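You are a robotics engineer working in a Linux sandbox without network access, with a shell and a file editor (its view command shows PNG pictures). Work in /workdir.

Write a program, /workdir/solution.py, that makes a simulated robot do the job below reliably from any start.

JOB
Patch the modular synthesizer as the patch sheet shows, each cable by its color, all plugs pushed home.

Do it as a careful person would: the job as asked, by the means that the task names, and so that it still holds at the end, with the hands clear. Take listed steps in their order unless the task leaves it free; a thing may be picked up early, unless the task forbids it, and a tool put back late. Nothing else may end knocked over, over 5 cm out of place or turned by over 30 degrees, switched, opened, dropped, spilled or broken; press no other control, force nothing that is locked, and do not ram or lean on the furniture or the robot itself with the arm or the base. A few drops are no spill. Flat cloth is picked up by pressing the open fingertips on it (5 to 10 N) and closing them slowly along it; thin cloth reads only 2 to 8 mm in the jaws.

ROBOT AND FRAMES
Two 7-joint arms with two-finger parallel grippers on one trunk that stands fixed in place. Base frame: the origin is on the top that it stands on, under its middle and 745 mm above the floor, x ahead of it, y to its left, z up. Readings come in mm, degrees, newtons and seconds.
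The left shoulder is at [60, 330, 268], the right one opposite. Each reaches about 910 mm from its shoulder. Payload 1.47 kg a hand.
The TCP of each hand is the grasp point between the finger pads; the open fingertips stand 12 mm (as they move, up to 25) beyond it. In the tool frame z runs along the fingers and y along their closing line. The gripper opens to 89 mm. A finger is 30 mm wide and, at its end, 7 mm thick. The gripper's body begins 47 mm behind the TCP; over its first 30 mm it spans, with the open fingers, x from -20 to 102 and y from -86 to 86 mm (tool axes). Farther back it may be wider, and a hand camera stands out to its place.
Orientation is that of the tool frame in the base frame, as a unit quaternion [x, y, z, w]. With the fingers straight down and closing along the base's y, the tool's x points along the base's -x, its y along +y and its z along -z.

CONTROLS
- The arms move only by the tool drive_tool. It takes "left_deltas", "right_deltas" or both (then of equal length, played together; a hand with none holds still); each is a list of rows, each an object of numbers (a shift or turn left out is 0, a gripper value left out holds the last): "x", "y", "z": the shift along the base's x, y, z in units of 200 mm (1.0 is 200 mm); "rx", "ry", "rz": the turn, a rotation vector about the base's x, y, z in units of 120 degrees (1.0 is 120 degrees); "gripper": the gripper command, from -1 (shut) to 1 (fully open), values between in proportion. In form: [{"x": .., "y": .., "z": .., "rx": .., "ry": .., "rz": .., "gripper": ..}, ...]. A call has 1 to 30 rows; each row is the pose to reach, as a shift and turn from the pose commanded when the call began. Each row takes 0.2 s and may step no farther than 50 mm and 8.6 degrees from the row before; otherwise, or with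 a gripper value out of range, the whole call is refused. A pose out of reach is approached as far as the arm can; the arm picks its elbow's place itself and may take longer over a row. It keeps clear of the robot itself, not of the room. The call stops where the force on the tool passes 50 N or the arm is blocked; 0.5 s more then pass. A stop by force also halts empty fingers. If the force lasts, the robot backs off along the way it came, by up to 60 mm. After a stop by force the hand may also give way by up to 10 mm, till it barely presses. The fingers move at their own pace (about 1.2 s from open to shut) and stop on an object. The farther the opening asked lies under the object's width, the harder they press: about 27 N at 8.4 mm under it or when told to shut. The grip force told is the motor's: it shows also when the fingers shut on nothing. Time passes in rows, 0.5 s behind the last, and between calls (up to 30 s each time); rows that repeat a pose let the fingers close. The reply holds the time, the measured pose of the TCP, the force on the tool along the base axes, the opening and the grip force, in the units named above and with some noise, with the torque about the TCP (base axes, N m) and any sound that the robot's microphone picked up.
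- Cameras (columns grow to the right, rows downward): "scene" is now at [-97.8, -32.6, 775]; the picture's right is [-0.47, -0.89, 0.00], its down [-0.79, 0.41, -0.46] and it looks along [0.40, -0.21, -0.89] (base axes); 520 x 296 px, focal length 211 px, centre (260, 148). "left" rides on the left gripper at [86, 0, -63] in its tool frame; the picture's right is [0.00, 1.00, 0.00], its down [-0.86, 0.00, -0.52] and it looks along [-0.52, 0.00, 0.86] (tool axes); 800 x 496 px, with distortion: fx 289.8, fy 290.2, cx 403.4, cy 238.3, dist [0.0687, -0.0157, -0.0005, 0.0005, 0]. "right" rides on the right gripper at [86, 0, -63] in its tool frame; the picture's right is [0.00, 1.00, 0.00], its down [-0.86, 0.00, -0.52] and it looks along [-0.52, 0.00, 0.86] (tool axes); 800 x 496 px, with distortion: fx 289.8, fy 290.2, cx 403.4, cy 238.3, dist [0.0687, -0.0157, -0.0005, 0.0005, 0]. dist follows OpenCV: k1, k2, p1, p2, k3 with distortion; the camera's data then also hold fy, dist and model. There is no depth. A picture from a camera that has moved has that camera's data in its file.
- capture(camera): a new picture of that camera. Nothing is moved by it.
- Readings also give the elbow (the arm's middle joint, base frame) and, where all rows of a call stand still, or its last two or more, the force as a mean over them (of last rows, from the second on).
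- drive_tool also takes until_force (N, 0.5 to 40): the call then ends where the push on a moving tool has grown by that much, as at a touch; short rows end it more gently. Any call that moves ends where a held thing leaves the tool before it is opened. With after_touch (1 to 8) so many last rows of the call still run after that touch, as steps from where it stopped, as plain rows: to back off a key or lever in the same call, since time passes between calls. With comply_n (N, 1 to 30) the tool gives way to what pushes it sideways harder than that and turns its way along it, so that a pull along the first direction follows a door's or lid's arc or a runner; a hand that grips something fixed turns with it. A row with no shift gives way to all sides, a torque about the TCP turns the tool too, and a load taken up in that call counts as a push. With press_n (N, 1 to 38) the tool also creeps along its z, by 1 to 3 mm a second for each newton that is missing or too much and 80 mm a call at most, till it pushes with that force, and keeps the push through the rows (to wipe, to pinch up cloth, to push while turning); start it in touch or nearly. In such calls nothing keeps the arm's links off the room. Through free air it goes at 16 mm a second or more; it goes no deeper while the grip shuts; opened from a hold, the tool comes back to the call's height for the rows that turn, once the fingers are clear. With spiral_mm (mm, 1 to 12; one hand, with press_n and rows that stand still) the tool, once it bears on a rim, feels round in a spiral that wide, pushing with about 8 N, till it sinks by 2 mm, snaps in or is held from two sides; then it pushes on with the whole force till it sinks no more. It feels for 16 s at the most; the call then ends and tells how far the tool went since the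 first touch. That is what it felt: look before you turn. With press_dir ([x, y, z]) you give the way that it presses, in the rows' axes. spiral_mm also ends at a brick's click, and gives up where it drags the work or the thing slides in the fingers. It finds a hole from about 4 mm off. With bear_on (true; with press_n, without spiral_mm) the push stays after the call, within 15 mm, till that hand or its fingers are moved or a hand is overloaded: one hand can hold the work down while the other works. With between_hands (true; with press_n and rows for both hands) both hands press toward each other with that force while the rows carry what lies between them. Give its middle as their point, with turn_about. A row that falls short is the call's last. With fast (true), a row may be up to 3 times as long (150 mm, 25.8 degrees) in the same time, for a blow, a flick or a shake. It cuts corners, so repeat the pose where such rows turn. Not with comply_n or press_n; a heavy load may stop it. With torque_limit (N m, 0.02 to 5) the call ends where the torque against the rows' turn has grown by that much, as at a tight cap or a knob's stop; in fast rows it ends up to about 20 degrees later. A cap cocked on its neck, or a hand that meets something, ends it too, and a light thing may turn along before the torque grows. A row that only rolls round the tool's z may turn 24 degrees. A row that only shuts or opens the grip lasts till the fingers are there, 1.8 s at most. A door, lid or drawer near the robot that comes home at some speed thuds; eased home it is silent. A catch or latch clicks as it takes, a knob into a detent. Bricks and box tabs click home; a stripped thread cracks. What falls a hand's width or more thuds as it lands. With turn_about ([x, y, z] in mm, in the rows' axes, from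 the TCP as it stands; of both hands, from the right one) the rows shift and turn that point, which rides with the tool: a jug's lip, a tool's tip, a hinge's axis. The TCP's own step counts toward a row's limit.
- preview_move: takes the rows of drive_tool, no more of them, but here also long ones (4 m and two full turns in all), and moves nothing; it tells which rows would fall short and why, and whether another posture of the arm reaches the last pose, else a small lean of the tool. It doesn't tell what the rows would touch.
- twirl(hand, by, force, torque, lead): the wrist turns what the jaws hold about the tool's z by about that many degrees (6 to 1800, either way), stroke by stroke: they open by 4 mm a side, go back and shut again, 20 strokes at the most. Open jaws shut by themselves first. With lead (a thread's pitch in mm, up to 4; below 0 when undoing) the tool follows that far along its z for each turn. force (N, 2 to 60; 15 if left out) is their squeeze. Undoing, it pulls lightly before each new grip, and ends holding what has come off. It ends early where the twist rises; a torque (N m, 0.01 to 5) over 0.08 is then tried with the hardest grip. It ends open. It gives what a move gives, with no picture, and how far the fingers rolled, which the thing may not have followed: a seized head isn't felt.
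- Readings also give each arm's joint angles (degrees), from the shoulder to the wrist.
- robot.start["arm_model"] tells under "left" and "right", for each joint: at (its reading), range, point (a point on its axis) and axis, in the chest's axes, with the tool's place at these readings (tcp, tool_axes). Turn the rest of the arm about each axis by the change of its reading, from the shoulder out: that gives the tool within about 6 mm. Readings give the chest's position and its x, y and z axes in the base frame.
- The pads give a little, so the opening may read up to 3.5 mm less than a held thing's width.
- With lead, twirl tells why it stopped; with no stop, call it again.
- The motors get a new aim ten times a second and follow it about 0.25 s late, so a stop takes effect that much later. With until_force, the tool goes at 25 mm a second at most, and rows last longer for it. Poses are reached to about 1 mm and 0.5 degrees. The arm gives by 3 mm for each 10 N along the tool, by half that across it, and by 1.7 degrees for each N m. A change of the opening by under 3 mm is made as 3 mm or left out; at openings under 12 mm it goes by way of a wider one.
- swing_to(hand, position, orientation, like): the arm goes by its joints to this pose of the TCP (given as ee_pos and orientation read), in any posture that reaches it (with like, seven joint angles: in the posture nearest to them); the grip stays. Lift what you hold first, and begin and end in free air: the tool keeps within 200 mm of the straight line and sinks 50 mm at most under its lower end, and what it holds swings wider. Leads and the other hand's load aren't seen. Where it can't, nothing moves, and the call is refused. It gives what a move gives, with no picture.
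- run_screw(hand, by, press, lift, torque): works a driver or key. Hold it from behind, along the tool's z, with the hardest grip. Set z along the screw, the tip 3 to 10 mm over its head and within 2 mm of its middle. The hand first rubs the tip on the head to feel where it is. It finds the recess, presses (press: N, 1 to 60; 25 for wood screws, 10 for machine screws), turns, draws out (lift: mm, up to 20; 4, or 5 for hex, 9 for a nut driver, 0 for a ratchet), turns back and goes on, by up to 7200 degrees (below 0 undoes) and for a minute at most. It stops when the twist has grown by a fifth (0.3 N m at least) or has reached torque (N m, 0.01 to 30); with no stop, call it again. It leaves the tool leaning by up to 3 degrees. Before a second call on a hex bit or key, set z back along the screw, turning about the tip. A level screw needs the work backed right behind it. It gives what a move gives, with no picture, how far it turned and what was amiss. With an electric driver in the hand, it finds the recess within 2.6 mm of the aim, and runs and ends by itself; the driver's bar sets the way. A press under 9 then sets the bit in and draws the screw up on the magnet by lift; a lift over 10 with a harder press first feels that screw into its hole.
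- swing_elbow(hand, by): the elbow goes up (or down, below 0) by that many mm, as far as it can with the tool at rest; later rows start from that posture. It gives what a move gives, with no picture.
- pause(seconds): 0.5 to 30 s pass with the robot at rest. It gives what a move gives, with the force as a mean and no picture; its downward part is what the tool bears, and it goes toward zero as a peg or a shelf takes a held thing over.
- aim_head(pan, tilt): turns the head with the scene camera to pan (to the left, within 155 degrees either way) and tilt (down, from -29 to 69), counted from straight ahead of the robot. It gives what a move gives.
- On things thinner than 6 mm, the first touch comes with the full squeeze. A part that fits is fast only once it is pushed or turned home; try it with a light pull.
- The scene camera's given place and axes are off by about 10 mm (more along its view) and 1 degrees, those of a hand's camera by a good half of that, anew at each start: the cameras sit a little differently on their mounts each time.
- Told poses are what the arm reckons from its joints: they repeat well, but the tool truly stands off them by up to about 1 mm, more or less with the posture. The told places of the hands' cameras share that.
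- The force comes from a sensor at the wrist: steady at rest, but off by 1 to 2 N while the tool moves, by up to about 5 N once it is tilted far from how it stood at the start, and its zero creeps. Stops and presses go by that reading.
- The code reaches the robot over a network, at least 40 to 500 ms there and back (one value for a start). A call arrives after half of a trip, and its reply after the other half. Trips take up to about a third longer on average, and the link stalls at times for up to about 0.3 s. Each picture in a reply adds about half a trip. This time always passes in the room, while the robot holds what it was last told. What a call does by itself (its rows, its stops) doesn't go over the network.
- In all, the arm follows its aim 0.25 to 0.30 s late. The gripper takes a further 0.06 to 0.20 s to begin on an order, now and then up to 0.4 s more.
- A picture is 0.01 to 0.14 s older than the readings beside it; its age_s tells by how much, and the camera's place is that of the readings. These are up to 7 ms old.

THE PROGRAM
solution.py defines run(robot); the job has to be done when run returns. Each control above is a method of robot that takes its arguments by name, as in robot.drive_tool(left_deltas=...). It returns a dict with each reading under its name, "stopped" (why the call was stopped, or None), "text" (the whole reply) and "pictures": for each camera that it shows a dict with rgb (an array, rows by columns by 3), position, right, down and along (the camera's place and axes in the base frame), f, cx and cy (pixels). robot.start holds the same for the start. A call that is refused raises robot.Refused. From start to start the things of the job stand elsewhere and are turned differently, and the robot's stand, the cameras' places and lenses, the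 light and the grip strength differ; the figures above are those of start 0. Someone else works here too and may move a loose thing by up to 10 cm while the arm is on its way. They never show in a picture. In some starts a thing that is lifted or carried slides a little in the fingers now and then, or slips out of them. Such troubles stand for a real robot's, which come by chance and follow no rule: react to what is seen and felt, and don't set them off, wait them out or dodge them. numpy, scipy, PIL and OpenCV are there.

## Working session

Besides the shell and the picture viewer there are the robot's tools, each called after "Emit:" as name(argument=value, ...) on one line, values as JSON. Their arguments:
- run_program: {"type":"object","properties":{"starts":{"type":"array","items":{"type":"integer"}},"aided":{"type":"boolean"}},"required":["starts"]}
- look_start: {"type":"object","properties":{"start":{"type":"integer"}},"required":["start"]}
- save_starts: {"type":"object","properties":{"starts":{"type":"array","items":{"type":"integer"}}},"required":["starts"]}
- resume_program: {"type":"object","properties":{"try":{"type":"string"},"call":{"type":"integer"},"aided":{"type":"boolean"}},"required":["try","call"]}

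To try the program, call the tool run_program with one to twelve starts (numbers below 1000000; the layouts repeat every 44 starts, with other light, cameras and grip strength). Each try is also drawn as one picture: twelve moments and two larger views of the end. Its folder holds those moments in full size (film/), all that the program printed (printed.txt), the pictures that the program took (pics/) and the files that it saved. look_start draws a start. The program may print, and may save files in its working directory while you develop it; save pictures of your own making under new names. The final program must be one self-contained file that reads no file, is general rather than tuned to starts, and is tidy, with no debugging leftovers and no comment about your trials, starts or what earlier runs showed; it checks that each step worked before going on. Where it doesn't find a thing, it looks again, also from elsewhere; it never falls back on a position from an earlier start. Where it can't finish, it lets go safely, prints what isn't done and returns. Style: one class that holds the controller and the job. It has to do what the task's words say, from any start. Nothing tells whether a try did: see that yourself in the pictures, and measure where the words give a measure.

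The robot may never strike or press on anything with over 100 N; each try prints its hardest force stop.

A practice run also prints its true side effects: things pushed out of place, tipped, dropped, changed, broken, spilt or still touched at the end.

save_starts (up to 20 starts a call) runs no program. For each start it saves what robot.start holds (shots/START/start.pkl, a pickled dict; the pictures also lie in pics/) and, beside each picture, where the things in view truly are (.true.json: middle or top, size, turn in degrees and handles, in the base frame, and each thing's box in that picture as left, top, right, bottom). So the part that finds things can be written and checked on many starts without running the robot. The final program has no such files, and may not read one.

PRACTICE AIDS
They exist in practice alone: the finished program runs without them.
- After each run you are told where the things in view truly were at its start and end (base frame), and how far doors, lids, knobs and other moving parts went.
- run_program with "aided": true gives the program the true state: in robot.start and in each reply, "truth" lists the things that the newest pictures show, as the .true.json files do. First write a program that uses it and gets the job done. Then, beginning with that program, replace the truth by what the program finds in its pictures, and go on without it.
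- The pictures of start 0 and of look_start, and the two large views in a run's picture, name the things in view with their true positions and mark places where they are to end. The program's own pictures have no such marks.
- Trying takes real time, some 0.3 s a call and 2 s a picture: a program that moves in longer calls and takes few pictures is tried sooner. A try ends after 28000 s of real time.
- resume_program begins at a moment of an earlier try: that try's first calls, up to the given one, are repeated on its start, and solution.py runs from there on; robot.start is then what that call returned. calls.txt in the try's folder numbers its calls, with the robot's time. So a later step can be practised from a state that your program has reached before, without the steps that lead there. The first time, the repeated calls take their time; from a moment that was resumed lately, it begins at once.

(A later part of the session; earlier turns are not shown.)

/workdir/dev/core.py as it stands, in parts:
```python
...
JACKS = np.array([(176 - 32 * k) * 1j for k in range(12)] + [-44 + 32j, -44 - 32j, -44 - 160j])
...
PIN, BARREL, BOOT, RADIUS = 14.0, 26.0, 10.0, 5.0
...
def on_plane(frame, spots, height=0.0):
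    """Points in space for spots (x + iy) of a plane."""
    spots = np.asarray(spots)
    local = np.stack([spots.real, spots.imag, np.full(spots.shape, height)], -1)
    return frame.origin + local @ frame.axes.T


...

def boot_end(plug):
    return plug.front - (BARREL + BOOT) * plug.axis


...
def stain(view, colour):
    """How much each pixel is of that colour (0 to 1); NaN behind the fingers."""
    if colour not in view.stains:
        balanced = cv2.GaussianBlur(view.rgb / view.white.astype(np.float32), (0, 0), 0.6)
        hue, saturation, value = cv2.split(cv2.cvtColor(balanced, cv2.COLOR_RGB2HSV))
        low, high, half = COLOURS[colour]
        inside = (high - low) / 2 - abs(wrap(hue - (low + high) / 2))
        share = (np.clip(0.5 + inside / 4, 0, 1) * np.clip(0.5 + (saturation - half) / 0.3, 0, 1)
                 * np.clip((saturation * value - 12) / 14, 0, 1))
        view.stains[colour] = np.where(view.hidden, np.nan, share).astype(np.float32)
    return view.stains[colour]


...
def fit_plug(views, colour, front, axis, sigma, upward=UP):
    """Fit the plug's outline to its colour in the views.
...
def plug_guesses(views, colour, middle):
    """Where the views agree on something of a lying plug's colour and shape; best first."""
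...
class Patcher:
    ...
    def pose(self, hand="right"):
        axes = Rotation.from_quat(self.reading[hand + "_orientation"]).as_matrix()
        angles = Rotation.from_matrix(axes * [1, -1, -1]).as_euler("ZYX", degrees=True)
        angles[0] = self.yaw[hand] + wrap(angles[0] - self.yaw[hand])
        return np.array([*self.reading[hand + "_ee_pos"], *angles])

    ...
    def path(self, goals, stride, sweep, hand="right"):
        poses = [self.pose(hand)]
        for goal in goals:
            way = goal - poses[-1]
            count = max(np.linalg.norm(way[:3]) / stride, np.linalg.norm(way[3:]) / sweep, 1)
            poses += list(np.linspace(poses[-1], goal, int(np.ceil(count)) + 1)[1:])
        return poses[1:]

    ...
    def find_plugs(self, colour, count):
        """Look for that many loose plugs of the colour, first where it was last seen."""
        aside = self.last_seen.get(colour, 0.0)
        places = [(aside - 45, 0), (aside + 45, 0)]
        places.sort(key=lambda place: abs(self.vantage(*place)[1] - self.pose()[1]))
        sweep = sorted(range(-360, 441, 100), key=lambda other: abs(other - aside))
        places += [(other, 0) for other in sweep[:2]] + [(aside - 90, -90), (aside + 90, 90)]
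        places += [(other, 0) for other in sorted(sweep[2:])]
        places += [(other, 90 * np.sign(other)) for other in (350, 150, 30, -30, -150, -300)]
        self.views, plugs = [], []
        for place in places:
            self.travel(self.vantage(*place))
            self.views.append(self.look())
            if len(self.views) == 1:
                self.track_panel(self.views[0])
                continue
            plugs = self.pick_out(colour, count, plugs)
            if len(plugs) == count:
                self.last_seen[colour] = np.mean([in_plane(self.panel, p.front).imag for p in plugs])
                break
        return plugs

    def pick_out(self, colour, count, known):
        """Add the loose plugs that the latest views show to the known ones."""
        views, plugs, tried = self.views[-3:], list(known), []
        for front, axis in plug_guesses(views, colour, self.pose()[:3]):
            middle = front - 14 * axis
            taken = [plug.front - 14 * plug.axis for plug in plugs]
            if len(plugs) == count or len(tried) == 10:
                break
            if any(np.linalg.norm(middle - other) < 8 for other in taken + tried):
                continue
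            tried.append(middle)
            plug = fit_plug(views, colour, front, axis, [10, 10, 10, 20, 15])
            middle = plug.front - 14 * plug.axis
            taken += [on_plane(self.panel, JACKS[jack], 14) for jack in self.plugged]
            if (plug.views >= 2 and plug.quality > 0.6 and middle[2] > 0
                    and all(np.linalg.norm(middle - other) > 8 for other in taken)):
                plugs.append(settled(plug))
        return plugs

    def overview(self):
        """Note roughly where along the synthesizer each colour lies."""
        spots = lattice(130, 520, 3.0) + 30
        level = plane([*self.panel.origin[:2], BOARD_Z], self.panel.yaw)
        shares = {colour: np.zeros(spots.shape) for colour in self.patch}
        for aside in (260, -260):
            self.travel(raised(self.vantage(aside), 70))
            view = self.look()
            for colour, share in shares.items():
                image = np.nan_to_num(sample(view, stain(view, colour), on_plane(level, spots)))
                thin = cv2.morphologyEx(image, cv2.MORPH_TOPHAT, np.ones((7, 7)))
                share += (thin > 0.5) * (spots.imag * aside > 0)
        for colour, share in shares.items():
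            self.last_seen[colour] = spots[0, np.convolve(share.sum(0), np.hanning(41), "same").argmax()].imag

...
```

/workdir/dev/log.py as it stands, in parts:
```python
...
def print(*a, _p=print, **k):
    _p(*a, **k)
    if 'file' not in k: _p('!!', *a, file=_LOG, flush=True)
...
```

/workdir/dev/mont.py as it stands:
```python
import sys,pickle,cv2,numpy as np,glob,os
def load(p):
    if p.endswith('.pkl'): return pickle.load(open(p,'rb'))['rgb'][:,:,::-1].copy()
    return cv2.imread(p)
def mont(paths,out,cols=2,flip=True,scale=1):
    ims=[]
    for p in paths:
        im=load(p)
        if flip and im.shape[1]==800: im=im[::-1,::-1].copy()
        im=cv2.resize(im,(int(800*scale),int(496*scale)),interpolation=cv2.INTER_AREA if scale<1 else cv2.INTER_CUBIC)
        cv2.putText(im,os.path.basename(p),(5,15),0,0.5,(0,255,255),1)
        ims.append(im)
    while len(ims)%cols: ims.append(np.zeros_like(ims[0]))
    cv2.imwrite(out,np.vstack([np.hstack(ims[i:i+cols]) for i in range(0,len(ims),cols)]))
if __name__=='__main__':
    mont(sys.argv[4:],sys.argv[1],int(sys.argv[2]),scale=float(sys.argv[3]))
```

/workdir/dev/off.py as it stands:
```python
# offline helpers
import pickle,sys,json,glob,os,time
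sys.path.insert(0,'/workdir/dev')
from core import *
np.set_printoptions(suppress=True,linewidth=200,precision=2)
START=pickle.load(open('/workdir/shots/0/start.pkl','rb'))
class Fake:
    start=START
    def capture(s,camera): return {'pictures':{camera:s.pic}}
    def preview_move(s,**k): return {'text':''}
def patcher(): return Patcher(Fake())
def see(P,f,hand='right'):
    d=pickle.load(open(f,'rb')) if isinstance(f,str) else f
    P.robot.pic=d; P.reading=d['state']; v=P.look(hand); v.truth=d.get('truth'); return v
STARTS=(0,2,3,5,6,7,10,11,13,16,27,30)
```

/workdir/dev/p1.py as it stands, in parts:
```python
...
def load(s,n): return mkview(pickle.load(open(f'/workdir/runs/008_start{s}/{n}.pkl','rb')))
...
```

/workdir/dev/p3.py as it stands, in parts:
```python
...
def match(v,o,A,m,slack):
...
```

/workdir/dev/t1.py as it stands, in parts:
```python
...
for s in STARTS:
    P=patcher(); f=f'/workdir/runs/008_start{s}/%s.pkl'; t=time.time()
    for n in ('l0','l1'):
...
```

```bash
cd /workdir; R=runs/010_start0; ls $R/pics | sed -n 20,40p | tr '\n' ' '; python3 dev/mont.py tmp/m.png 2 1 $R/pics/{023,038,053,055}_right.png
```

```text
022_right.png 025_right.json 025_right.png 027_right.json 027_right.png 030_right.json 030_right.png 032_right.json 032_right.png 047_right.json 047_right.png 068_right.json 068_right.png 070_right.json 070_right.png 085_right.json 085_right.png 099_right.json 099_right.png 101_right.json 101_right.png [ WARN:0@0.008] global loadsave.cpp:275 findDecoder imread_('runs/010_start0/pics/023_right.png'): can't open/read file: check file path/integrity
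Traceback (most recent call last):
  File "/workdir/dev/mont.py", line 16, in <module>
    mont(sys.argv[4:],sys.argv[1],int(sys.argv[2]),scale=float(sys.argv[3]))
    ~~~~^^^^^^^^^^^^^^^^^^^^^^^^^^^^^^^^^^^^^^^^^^^^^^^^^^^^^^^^^^^^^^^^^^^^
  File "/workdir/dev/mont.py", line 9, in mont
    if flip and im.shape[1]==800: im=im[::-1,::-1].copy()
                ^^^^^^^^
AttributeError: 'NoneType' object has no attribute 'shape'
```

View /workdir/tmp/m.png

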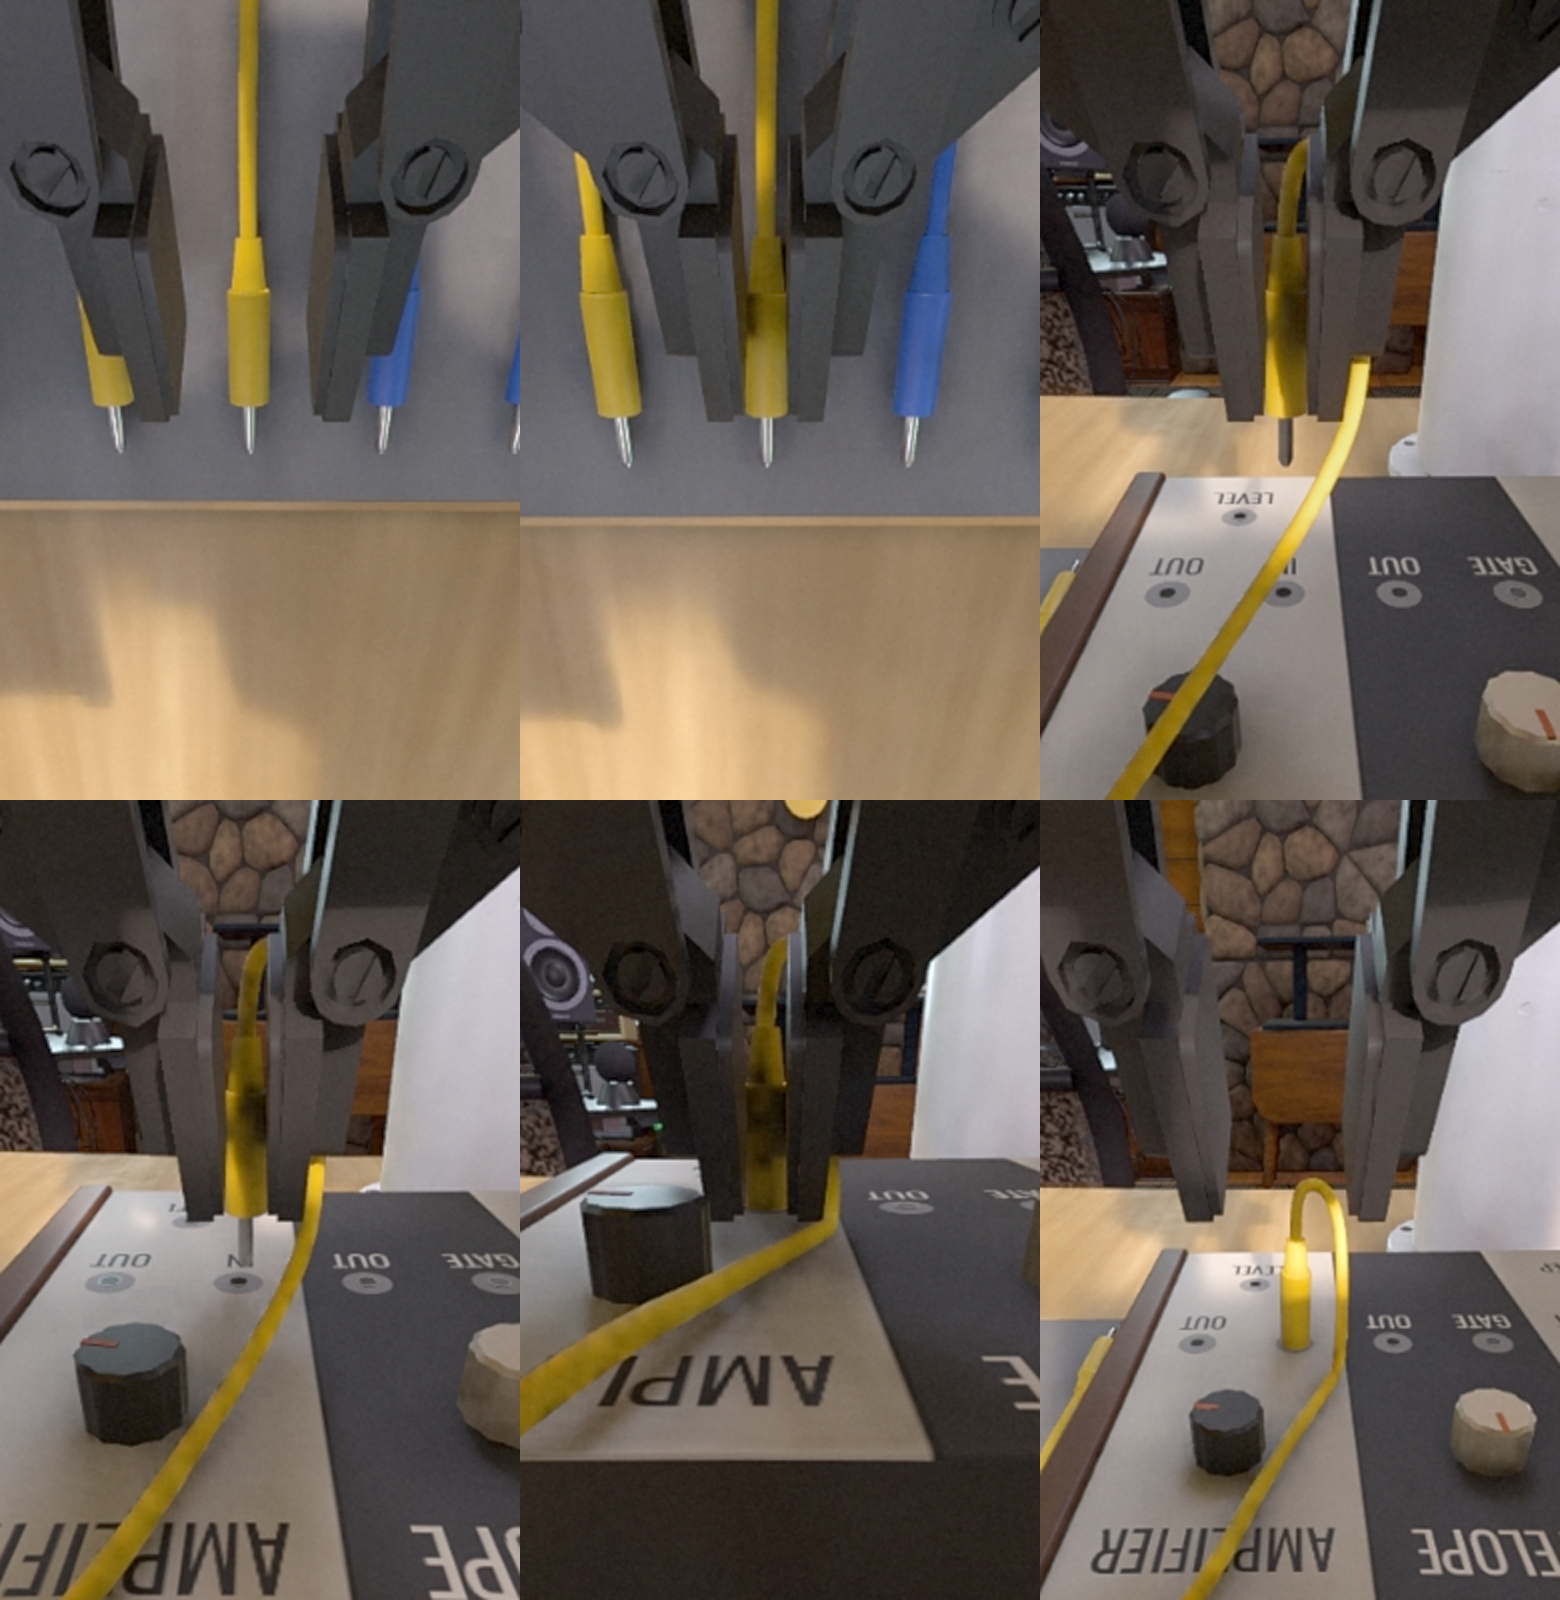

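```bash
cd /workdir; cat >> dev/off.py <<'E'
def runpics(R):
    calls=sorted(int(os.path.basename(f)[1:-4]) for f in glob.glob(R+'/p[0-9]*.pkl'))
    pngs=sorted((f for f in glob.glob(R+'/pics/*.png') if not os.path.basename(f).startswith('000')),key=lambda f:int(os.path.basename(f).split('_')[0]))
    return dict(zip(calls,pngs[-len(calls):] if len(pngs)>len(calls) else pngs))
def runpic(R,n):
    d=pickle.load(open(f'{R}/p{n}.pkl','rb')); d['rgb']=cv2.imread(runpics(R)[n])[:,:,::-1].copy(); return d
def restored(R):
    P=patcher(); vars(P).update(pickle.load(open(R+'/state.pkl','rb'))); return P
E
cat > dev/v.py <<'E'
# python3 dev/v.py cols scale[:x0,y0,x1,y1] run n n n [run n n]
from off import *
cols=int(sys.argv[1]); a=sys.argv[2].split(':'); sc=float(a[0]); box=[int(x) for x in a[1].split(',')] if len(a)>1 else [0,0,800,496]
ims=[]
for x in sys.argv[3:]:
    if not x.isdigit(): R='/workdir/runs/'+x; M=runpics(R); continue
    im=cv2.imread(M[int(x)])[::-1,::-1][box[1]:box[3],box[0]:box[2]]
    im=cv2.resize((255*(im/255.)**.8).astype(np.uint8),None,fx=sc,fy=sc,interpolation=cv2.INTER_AREA if sc<1 else cv2.INTER_CUBIC)
    cv2.putText(im,R.split('start')[-1]+' #'+x,(5,15),0,0.5,(0,255,255),1); ims.append(im)
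while len(ims)%cols: ims.append(ims[0]*0)
cv2.imwrite('/workdir/tmp/m.png',np.vstack([np.hstack(ims[i:i+cols]) for i in range(0,len(ims),cols)]))
E
python3 dev/v.py 2 0.9 010_start0 53 55 68 82 && grep -n -E "^(>|<|!!|  truth|  held)" runs/010_start0/log.txt | cut -c1-260 | grep -v -E "recover|advance" | sed -n 40,75p
```

```text
220:< patching_yaw 1.71
226:< see_held {colour=blue front=[-1.5 -0.  41.7] axis=[0.504, 0.0, 0.864] quality=0.97798365 change=[-0.1  1.7 -0.  -0.   0. ]}
227:  truth [([173.0, -585.0, 14.0], 12.0, 90), ([209.0, -334.0, 101.0], 82.0, 1)]
228:< aim [ 207.8 -334.2   54.7]
245:< plug_in (True, {colour=blue front=[ 207.8 -334.6   54.3] axis=[-0.0, 0.006, -1.0] views=1 quality=0.97624 change=[ 0.4 -0.3 -0.   0.3 -0. ]})
246:  truth [([173.0, -585.0, 14.0], 11.0, 90), ([208.0, -336.0, 65.0], 82.0, 2)]
252:< find_plugs ({colour=blue front=[ 184.2 -593.2   23.2] axis=[0.233, -0.971, 0.059] views=2 quality=0.975706 change=[-1.2 -3.6 -1.8 -1.5  3.4]})
253:  truth [([173.0, -585.0, 14.0], 11.0, 90), ([208.0, -336.0, 65.0], 82.0, 2)]
254:< plan_carry ((0, 0, 14.00), {front=[ 252.1 -464.9   59.8] axis=[0.03, -1.0, 0.0]})
255:> take ({colour=blue front=[ 184.2 -593.2   23.2] axis=[0.233, -0.971, 0.059] views=2 quality=0.975706 change=[-1.2 -3.6 -1.8 -1.5  3.4]}, (0, 0, 14.00))
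265:!! the blue plug isn't in the fingers
275:< find_plugs ({colour=blue front=[ 194.4 -590.    35.7] axis=[0.217, -0.975, 0.047] views=2 quality=0.86098343 change=[-1.2 -2.5 -0.3 -2.4  2.7]})
276:  truth [([173.0, -585.0, 14.0], 11.0, 90), ([208.0, -336.0, 65.0], 82.0, 1)]
277:< plan_carry ((0, 0, 14.00), {front=[ 252.1 -464.9   59.8] axis=[0.03, -1.0, 0.0]})
278:> take ({colour=blue front=[ 194.4 -590.    35.7] axis=[0.217, -0.975, 0.047] views=2 quality=0.86098343 change=[-1.2 -2.5 -0.3 -2.4  2.7]}, (0, 0, 14.00))
282:!! the blue plug isn't where it was
290:< find_plugs ({colour=blue front=[ 213.2 -584.8   59.8] axis=[0.247, -0.969, 0.0] views=2 quality=0.64447397 change=[-0.7 -2.9 -1.7 -0.7  3. ]})
291:  truth [([173.0, -585.0, 14.0], 11.0, 90), ([208.0, -336.0, 65.0], 82.0, 1)]
292:< plan_carry ((0, 0, 14.00), {front=[ 252.1 -464.9   59.8] axis=[0.03, -1.0, 0.0]})
293:> take ({colour=blue front=[ 213.2 -584.8   59.8] axis=[0.247, -0.969, 0.0] views=2 quality=0.64447397 change=[-0.7 -2.9 -1.7 -0.7  3. ]}, (0, 0, 14.00))
297:!! the blue plug isn't where it was
305:< find_plugs ({colour=blue front=[ 212.3 -339.3   59.9] axis=[0.586, -0.759, -0.284] views=2 quality=0.83679295 change=[ 11.6   2.8  11.9   7.7 -17.1]})
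306:  truth [([173.0, -585.0, 14.0], 11.0, 90), ([208.0, -336.0, 65.0], 82.0, 1)]
307:< plan_carry ((180, -30, 14.00), {front=[ 208.5 -412.2   59.8] axis=[0.03, -1.0, 0.0]})
308:> take ({colour=blue front=[ 212.3 -339.3   59.9] axis=[0.586, -0.759, -0.284] views=2 quality=0.83679295 change=[ 11.6   2.8  11.9   7.7 -17.1]}, (180, -30, 14.00))
319:  held {colour=blue front=[-27.1   0.   19.5] axis=[-0.973, -0.0, -0.233]}
320:> lay_down ({front=[ 208.5 -412.2   59.8] axis=[0.03, -1.0, 0.0]}, (180, -30, 14.00), [ 208.2 -334.2   90.7])
331:< find_plugs ({colour=blue front=[ 174.8 -585.6   20.6] axis=[-0.034, -0.999, -0.004] views=2 quality=0.9758985 change=[ 0.9 -4.2 -4.4 -1.9 -0.2]})
332:  truth [([168.0, -581.0, 14.0], 177.0, 90), ([220.0, -406.0, 61.0], 61.0, 79)]
333:< plan_carry ((0, 0, 14.00), {front=[ 270.1 -464.4   59.8] axis=[0.03, -1.0, 0.0]})
334:> take ({colour=blue front=[ 174.8 -585.6   20.6] axis=[-0.034, -0.999, -0.004] views=2 quality=0.9758985 change=[ 0.9 -4.2 -4.4 -1.9 -0.2]}, (0, 0, 14.00))
344:!! the right hand didn't get there (stopped in row 3 (right hand): the held thing left the tool; the commanded pose is now the measured one)
354:< find_plugs ({colour=blue front=[ 172.3 -411.    59.8] axis=[-1.0, 0.021, -0.0] views=2 quality=0.6289948 change=[ 8.4 -2.9 -3.5 -1.2 -1.6]})
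355:  truth [([170.0, -581.0, 14.0], -2.0, 90), ([221.0, -405.0, 61.0], 60.0, 76)]
356:< plan_carry None
357:!! no blue plug can be taken
```

View /workdir/tmp/m.png

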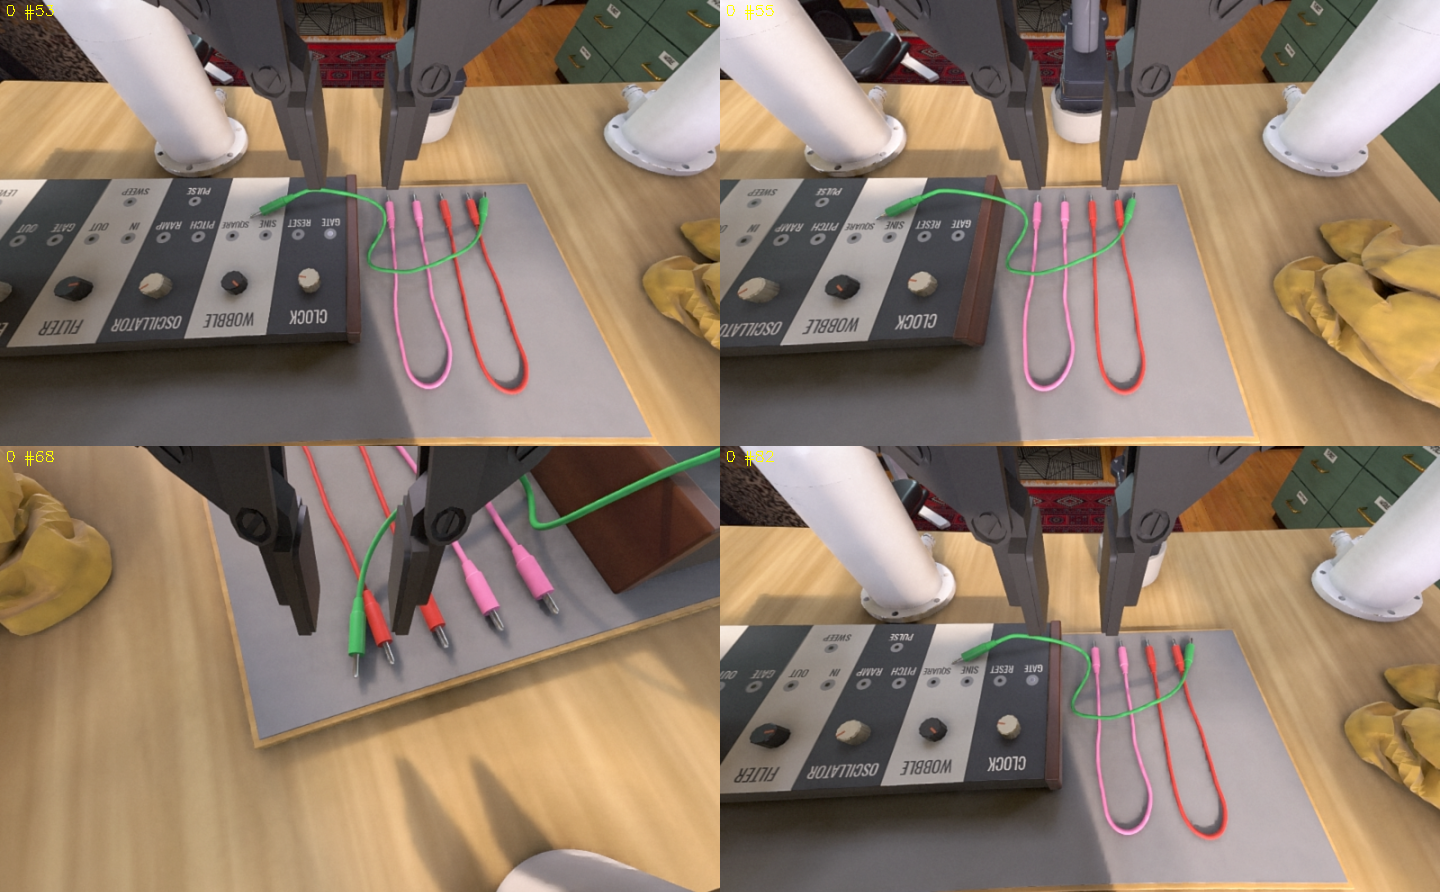

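```bash
cd /workdir; cat > dev/t2.py <<'E'
from off import *
R='/workdir/runs/010_start0'; P=restored(R); P.plugged={}
P.views=[see(P,runpic(R,n)) for n in (53,55)]
for f,a in plug_guesses(P.views,'green',P.pose()[:3])[:10]:
    p=fit_plug(P.views,'green',f,a,[10,10,10,20,15]); print(f,a,'->',p.front,p.axis,p.views,round(p.quality,2))
ims=[]
for v in P.views:
    s=stain(v,'green'); im=v.rgb.copy()*.5; im[v.hidden]+=[0,0,90]; im[...,1]+=np.nan_to_num(s)*120; ims.append(im[::-1,::-1,::-1][100:400,150:650])
cv2.imwrite('/workdir/tmp/m.png',cv2.resize(np.hstack(ims),None,fx=1.5,fy=1.5))
E
cd dev; python3 t2.py; cd ..; sed -n 221,244p runs/010_start0/log.txt | cut -c1-170
```

```text
[166.98  62.02  14.  ] [-0.97  0.26  0.  ] -> [170.44  61.4   13.1 ] [-0.96  0.27 -0.07] 2 0.99
[ 193.38 -135.12   59.8 ] [-0.26 -0.97  0.  ] -> [ 193.4  -145.33   60.55] [-0.19 -0.98 -0.02] 2 0.73
[ 182.88 -138.12   48.  ] [-0.26 -0.97  0.  ] -> [ 184.94 -147.27   50.03] [-0.22 -0.97 -0.06] 2 0.76
[159.48  66.52   5.  ] [-0.97  0.26  0.  ] -> [168.59  62.43  10.71] [-0.95  0.28 -0.12] 2 0.98
[ 222.   -196.72   59.8 ] [ 0.5  -0.87  0.  ] -> [ 223.65 -195.16   60.24] [ 0.47 -0.87 -0.14] 2 0.98
[175.98  57.52  25.  ] [-0.97  0.26  0.  ] -> [172.43  60.33  15.74] [-0.96  0.27 -0.02] 2 0.98
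[ 173.88 -141.12   36.  ] [-0.26 -0.97  0.  ] -> [ 177.19 -148.92   40.32] [-0.24 -0.97 -0.08] 2 0.77
[ 197.6 -162.7   59.8] [-0.71  0.71  0.  ] -> [ 198.75 -161.31   60.21] [-0.7   0.7  -0.14] 2 0.8
[199.12 -79.58  48.  ] [0.26 0.97 0.  ] -> [200.82 -72.76  42.34] [ 0.36  0.93 -0.03] 2 0.55
[ 184.12 -100.58   36.  ] [0.26 0.97 0.  ] -> [185.63 -93.94  35.04] [ 0.23  0.97 -0.05] 2 0.64
   #197 t312 r22 [ 265.5 -588.   274.8] [-110.9   -0.3   -0. ] F [ 0.2 -0.1  0.4] o 9.2 q [-76, -31, 20, 136, 10, 74, 49]   
   #198 t318 r22 [ 232.3 -419.   188.2] [ 1.9 19.6 -0. ] F [ 0.4 -0.3  0.4] o 9.2 q [-43, -42, 22, 156, 4, 82, -32]   
   #199 t319 r5 [ 214.6 -333.5  149.6] [ 1.8 29.9  0.3] F [ 0.   0.  -0.4] o 9.2 q [-36, -38, 35, 158, 14, 85, -19]   
   #200 t321 r4 [ 230.8 -333.6  125.4] [ 1.5 30.3 -0.3] F [0.2 0.1 0.2] o 9.2 q [-38, -30, 38, 157, 13, 78, -16]   
   #201 PIC 34 right
< see_held {colour=blue front=[-1.5 -0.  41.7] axis=[0.504, 0.0, 0.864] quality=0.97798365 change=[-0.1  1.7 -0.  -0.   0. ]}
  truth [([173.0, -585.0, 14.0], 12.0, 90), ([209.0, -334.0, 101.0], 82.0, 1)]
< aim [ 207.8 -334.2   54.7]
   #202 t322 r2 [ 229.5 -333.1  108.5] [ 1.9 30.3 -0.3] F [-0.1 -0.1  0.1] o 9.2 q [-38, -28, 39, 159, 13, 75, -16]   
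   #203 t323 r1 [ 230.3 -333.9  107.6] [ 1.6 30.   0.3] F [-0.1  0.   0. ] o 9.2 q [-38, -28, 39, 159, 13, 74, -16]   
   #204 t325 r10 [ 230.6 -334.3  103.8] [ 1.8 30.4  0.4] F [ 0.1  0.  -0.1] o 9.2 q [-38, -26, 39, 159, 13, 73, -15] {'until_force': 6.0} stopped in row 7 (right hand): t
   #205 PIC 35 right
   #206 t329 r3 [ 230.9 -334.9   94.9] [ 2.  32.9  0.2] F [-1.  -0.1  1.6] o 9.2 q [-40, -21, 41, 158, 10, 72, -13] {'press_n': 10, 'press_dir': [0, 0, -1], 'spiral_mm': 
   #207 t330 r1 [ 231.1 -334.9   94.7] [ 1.9 33.1  0.2] F [-2.3 -0.2  6.8] o 9.2 q [-40, -21, 41, 158, 10, 72, -13]   
   #208 t331 r1 [ 231.4 -334.9   94.5] [ 1.9 33.5  0.2] F [-3.1 -0.3 13.5] o 9.2 q [-40, -20, 41, 157, 10, 72, -12]   
   #209 t332 r1 [ 231.5 -335.1   93.8] [ 1.7 33.6  0. ] F [-3.4 -1.2 16.9] o 9.2 q [-40, -20, 41, 157, 10, 72, -12]   
   #210 t332 r1 [ 231.5 -335.3   92.8] [ 1.7 33.6  0. ] F [-3.4  0.2 20.7] o 9.2 q [-40, -20, 41, 157, 10, 72, -12]   
   #211 t333 r1 [ 231.7 -335.2   91.1] [ 1.7 33.7  0.2] F [-4.2 -0.5 22. ] o 9.2 q [-40, -19, 41, 157, 10, 72, -12]   
   #212 t334 r1 [ 231.3 -335.5   87.7] [ 1.8 33.5  0.1] F [-2.4 -1.  17.7] o 9.2 q [-40, -19, 41, 158, 10, 71, -12]   snap
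   #213 t335 r1 [ 231.1 -335.3   86. ] [ 1.9 33.6  0.2] F [-2.9  1.5 19.6] o 9.2 q [-40, -18, 41, 158, 9, 70, -12]   
   #214 t336 r1 [ 230.8 -335.4   86.3] [ 1.7 33.   0.2] F [-0.6  1.   7.7] o 9.2 q [-40, -19, 41, 158, 10, 70, -12]   
   #215 t338 r1 [ 230.8 -335.4   86.4] [ 1.7 33.   0.2] F [-0.2 -0.1  0.2] o 24.5 q [-40, -19, 41, 158, 10, 70, -12]   
   #216 t339 r5 [ 240.1 -334.7  146.2] [ 1.8 32.8  0.2] F [0.2 0.  0.1] o 24.5 q [-38, -27, 36, 152, 10, 83, -15]   
   #217 PIC 36 right[ WARN:0@2.415] global loadsave.cpp:1063 imwrite_ Unsupported depth image for selected encoder is fallbacked to CV_8U.
```

View /workdir/tmp/m.png

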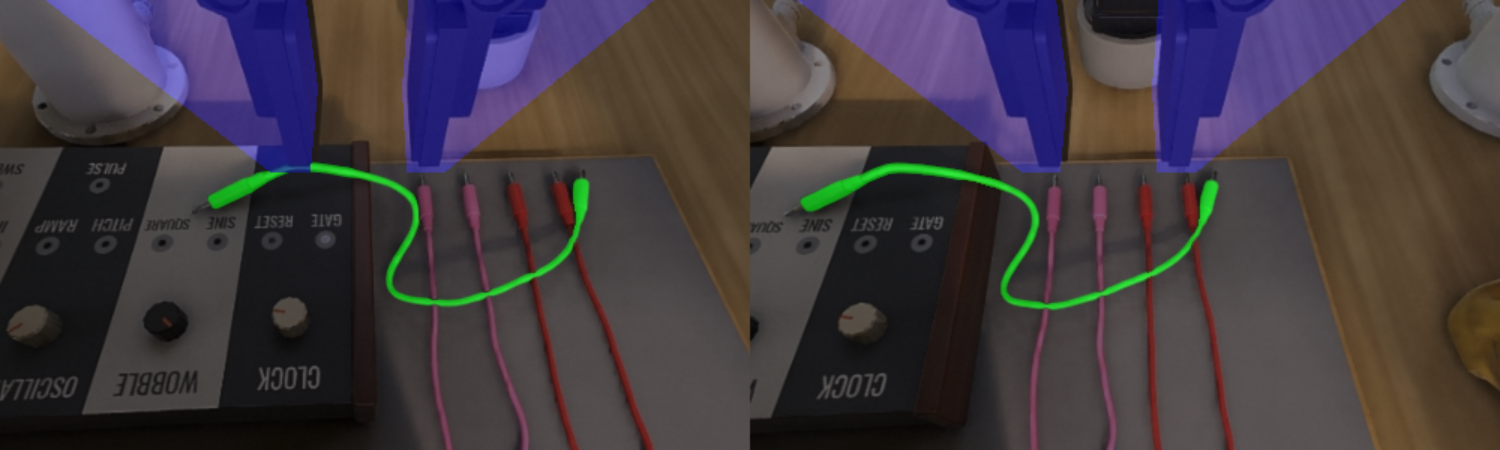

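```bash
cd /workdir; python3 - <<'E'
import re
s=open('dev/core.py').read()
def sub(a,b,new):
    global s
    i=s.index(a); j=s.index(b,i); s=s[:i]+new+s[j:]
s=s.replace('''                 * np.clip((saturation * value - 12) / 14, 0, 1))
''','''                 * np.clip((saturation * value - 8) / 10, 0, 1))
        strength = share * saturation * value
        share *= np.clip(2.2 * strength / (cv2.dilate(strength, np.ones((5, 5))) + 1e-3) - 0.55, 0, 1)
''')
sub('    def pick_out(','    def overview(','''    def pick_out(self, colour, known):
        """Add the loose plugs that the latest views show to the known ones; best first."""
        views, fits, tried = self.views[-3:], list(known), []
        for front, axis in plug_guesses(views, colour, self.pose()[:3]):
            if len(tried) < 12 and all(np.linalg.norm(front - other) > 8 for other in tried):
                tried.append(front)
                fits.append(fit_plug(views, colour, front, axis, [10, 10, 15, 20, 15]))
        plugs = []
        for plug in sorted(fits, key=lambda plug: -plug.quality):
            others = [barrel_middle(other) for other in plugs]
            others += [on_plane(self.panel, JACKS[jack], BARREL / 2) for jack in self.plugged]
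            gaps = [np.linalg.norm(barrel_middle(plug) - other) for other in others]
            if plug.views >= 2 and plug.quality > 0.75 and min(gaps, default=99) > 9:
                plugs.append(plug)
        return plugs

''')
s=s.replace('''def boot_end(plug):''','''def barrel_middle(plug):
    return plug.front - BARREL / 2 * plug.axis


def boot_end(plug):''')
s=s.replace("plugs = self.pick_out(colour, count, plugs)","plugs = self.pick_out(colour, plugs)[:count]")
open('dev/core.py','w').write(s)
E
cat > dev/t2.py <<'E'
from off import *
R='/workdir/runs/010_start0'; P=restored(R); P.plugged={}
L=open(R+'/log.txt').read().split('\n'); import re
pics=[];n=0
for i,l in enumerate(L):
    m=re.match(r'\s+#(\d+) PIC',l)
    if m: pics.append(int(m[1]))
    if l.startswith('> advance'): c=l[11:-1]
    if l.startswith('< find_plugs'):
        n+=1
        if n not in (1,2,3,8,9,10,11,12,13,14,15,22,23,29,30): continue
        P.views=[see(P,runpic(R,k)) for k in pics[-2:]]; t=time.time()
        print(n,pics[-2:],c,L[i+1][7:],round(time.time()-t,1))
        V=P.views; tried=[]
        for f,a in plug_guesses(V,c,P.pose()[:3]):
            if len(tried)<12 and all(np.linalg.norm(f-o)>8 for o in tried):
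                tried.append(f); p=fit_plug(V,c,f,a,[10,10,15,20,15]); print(f' {(p.front-11*p.axis).round().astype(int).tolist()}{p.quality:.2f}',end='')
        print()
E
cd dev; python3 t2.py | sed 's/, /,/g'
```

```text
1 [23,25] green  [([182.0,111.0,14.0],-88.0,90),([183.0,77.0,14.0],-88.0,90)] 0.0
 [184,78,13]0.99 [184,112,13]0.99 [183,78,12]0.98 [182,112,12]0.98 [185,112,15]0.99 [185,78,14]0.98 [195,79,13]0.87 [194,113,13]0.87 [198,113,16]0.86 [199,79,16]0.85 [360,116,5]0.38 [361,115,6]0.38
2 [53,55] green  [([217.0,-188.0,61.0],6.0,77),([181.0,56.0,14.0],72.0,88)] 0.0
 [181,59,13]0.97 [218,-186,61]0.96 [179,60,11]0.95 [208,-173,61]0.79 [182,58,15]0.95 [190,56,13]0.82 [184,-141,48]0.52 [192,-142,59]0.51 [217,-188,59]0.94 [177,-142,39]0.53 [193,55,16]0.81 [185,-105,37]0.49
3 [80,82] green  [([217.0,-188.0,61.0],6.0,77),([181.0,57.0,14.0],71.0,89)] 0.0
 [181,59,13]0.97 [217,-187,60]0.96 [180,60,12]0.96 [183,58,15]0.96 [195,-161,57]0.59 [190,56,13]0.84 [216,-188,58]0.95 [187,-162,48]0.56 [193,55,17]0.84 [205,-178,56]0.79 [190,-125,54]0.47 [196,-125,62]0.46
8 [183,185] blue  [([203.0,-617.0,14.0],-88.0,90),([204.0,-651.0,14.0],-88.0,90)] 0.0
 [204,-615,13]0.98 [205,-649,14]0.99 [216,-615,14]0.87 [217,-649,14]0.88 [203,-615,12]0.97 [204,-649,13]0.98 [206,-649,15]0.99 [205,-615,15]0.98 [216,-649,13]0.88 [214,-615,13]0.86 [219,-649,16]0.86 [218,-615,16]0.84
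9 [219,221] blue  [([173.0,-585.0,14.0],11.0,90),([208.0,-336.0,65.0],82.0,2)] 0.0
 [173,-582,12]0.98 [178,-582,18]0.97 [168,-582,6]0.97 [183,-583,25]0.94 [190,-584,33]0.87 [196,-586,40]0.80 [194,-583,38]0.82 [206,-330,69]0.78 [115,-328,46]0.34 [105,-324,37]0.35 [127,-342,57]0.33 [119,-339,48]0.35
10 [238,240] blue  [([173.0,-585.0,14.0],11.0,90),([208.0,-336.0,65.0],82.0,1)] 0.0
 [209,-335,67]0.85 [174,-583,14]0.98 [182,-581,24]0.96 [203,-326,70]0.79 [168,-584,6]0.99 [191,-580,34]0.79 [202,-577,47]0.66 [206,-331,64]0.84 [199,-584,45]0.77 [162,-566,4]0.78 [113,-324,46]0.33 [128,-341,58]0.33
11 [249,251] blue  [([173.0,-585.0,14.0],11.0,90),([208.0,-336.0,65.0],82.0,1)] 0.0
 [209,-335,67]0.85 [204,-327,70]0.77 [207,-332,64]0.83 [182,-581,23]0.98 [174,-583,14]0.99 [190,-579,33]0.94 [198,-577,43]0.90 [200,-323,66]0.73 [208,-574,55]0.55 [167,-584,6]0.99 [180,-568,24]0.83 [114,-329,47]0.33
12 [261,263] blue  [([173.0,-585.0,14.0],11.0,90),([208.0,-336.0,65.0],82.0,1)] 0.0
 [209,-335,67]0.86 [203,-326,69]0.79 [174,-583,14]0.99 [206,-331,64]0.82 [167,-584,6]0.99 [182,-581,23]0.97 [200,-323,65]0.74 [190,-579,33]0.94 [198,-577,43]0.88 [163,-568,4]0.80 [208,-574,55]0.82 [112,-322,46]0.34
13 [283,285] blue  [([168.0,-581.0,14.0],177.0,90),([220.0,-406.0,61.0],61.0,79)] 0.0
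 [173,-576,19]0.96 [168,-580,13]0.98 [179,-572,25]0.92 [164,-584,7]0.97 [185,-567,33]0.85 [192,-562,41]0.77 [223,-404,63]0.76 [161,-559,3]0.65 [169,-554,12]0.63 [212,-406,49]0.40 [222,-405,62]0.70 [204,-407,40]0.40
14 [304,306] blue  [([170.0,-581.0,14.0],-2.0,90),([221.0,-405.0,61.0],60.0,76)] 0.0
 [222,-403,61]0.81 [229,-407,62]0.77 [199,-574,48]0.86 [171,-574,14]0.94 [180,-574,25]0.93 [189,-575,36]0.89 [209,-572,59]0.00 [164,-575,5]0.93 [165,-565,6]0.72 [181,-568,25]0.82 [173,-567,15]0.82 [159,-522,-3]0.50
15 [309,311] red  [([184.0,41.0,14.0],-89.0,90),([185.0,9.0,14.0],-88.0,90)] 0.0
 [187,11,14]0.98 [185,42,14]0.97 [199,11,15]0.86 [185,10,13]0.97 [188,11,15]0.98 [186,42,15]0.97 [184,42,13]0.98 [193,42,14]0.90 [198,11,13]0.86 [201,11,16]0.83 [365,19,6]0.36
22 [498,500] yellow  [([201.0,-549.0,14.0],-88.0,90),([201.0,-582.0,14.0],-89.0,90)] 0.0
 [203,-581,13]0.96 [203,-547,12]0.93 [202,-581,12]0.95 [202,-547,11]0.91 [215,-580,14]0.85 [217,-547,13]0.80 [204,-581,14]0.95 [215,-547,12]0.82 [214,-581,13]0.84 [204,-547,14]0.92 [218,-580,16]0.80 [221,-547,16]0.75
23 [533,535] yellow  [([197.0,-536.0,22.0],-153.0,62),([254.0,-447.0,65.0],82.0,1)] 0.0
 [202,-533,24]0.78 [205,-532,28]0.75 [253,-442,63]0.63 [212,-526,26]0.64 [180,-403,59]0.49 [200,-533,22]0.81 [169,-403,62]0.57 [251,-441,61]0.62 [213,-490,22]0.47 [210,-490,17]0.48 [220,-489,33]0.44 [228,-512,39]0.41
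29 [563,565] pink  [([186.0,-25.0,14.0],-88.0,90),([187.0,-59.0,14.0],-88.0,90)] 0.0
 [189,-57,14]0.95 [187,-23,13]0.93 [200,-57,15]0.84 [187,-57,13]0.94 [186,-23,12]0.93 [190,-57,15]0.94 [188,-23,15]0.93 [199,-57,14]0.84 [197,-23,13]0.82 [203,-57,17]0.83 [201,-23,16]0.81
30 [605,607] pink  [([246.0,-126.0,68.0],83.0,2),([180.0,-72.0,24.0],34.0,56)] 0.0
 [183,-72,23]0.77 [186,-72,27]0.76 [180,-72,20]0.77 [223,-108,43]0.49 [219,-94,48]0.49 [215,-148,11]0.46 [223,-140,24]0.43 [191,-72,32]0.65 [216,-103,38]0.49 [228,-135,34]0.49 [235,-131,45]0.52 [240,-128,53]0.51
```

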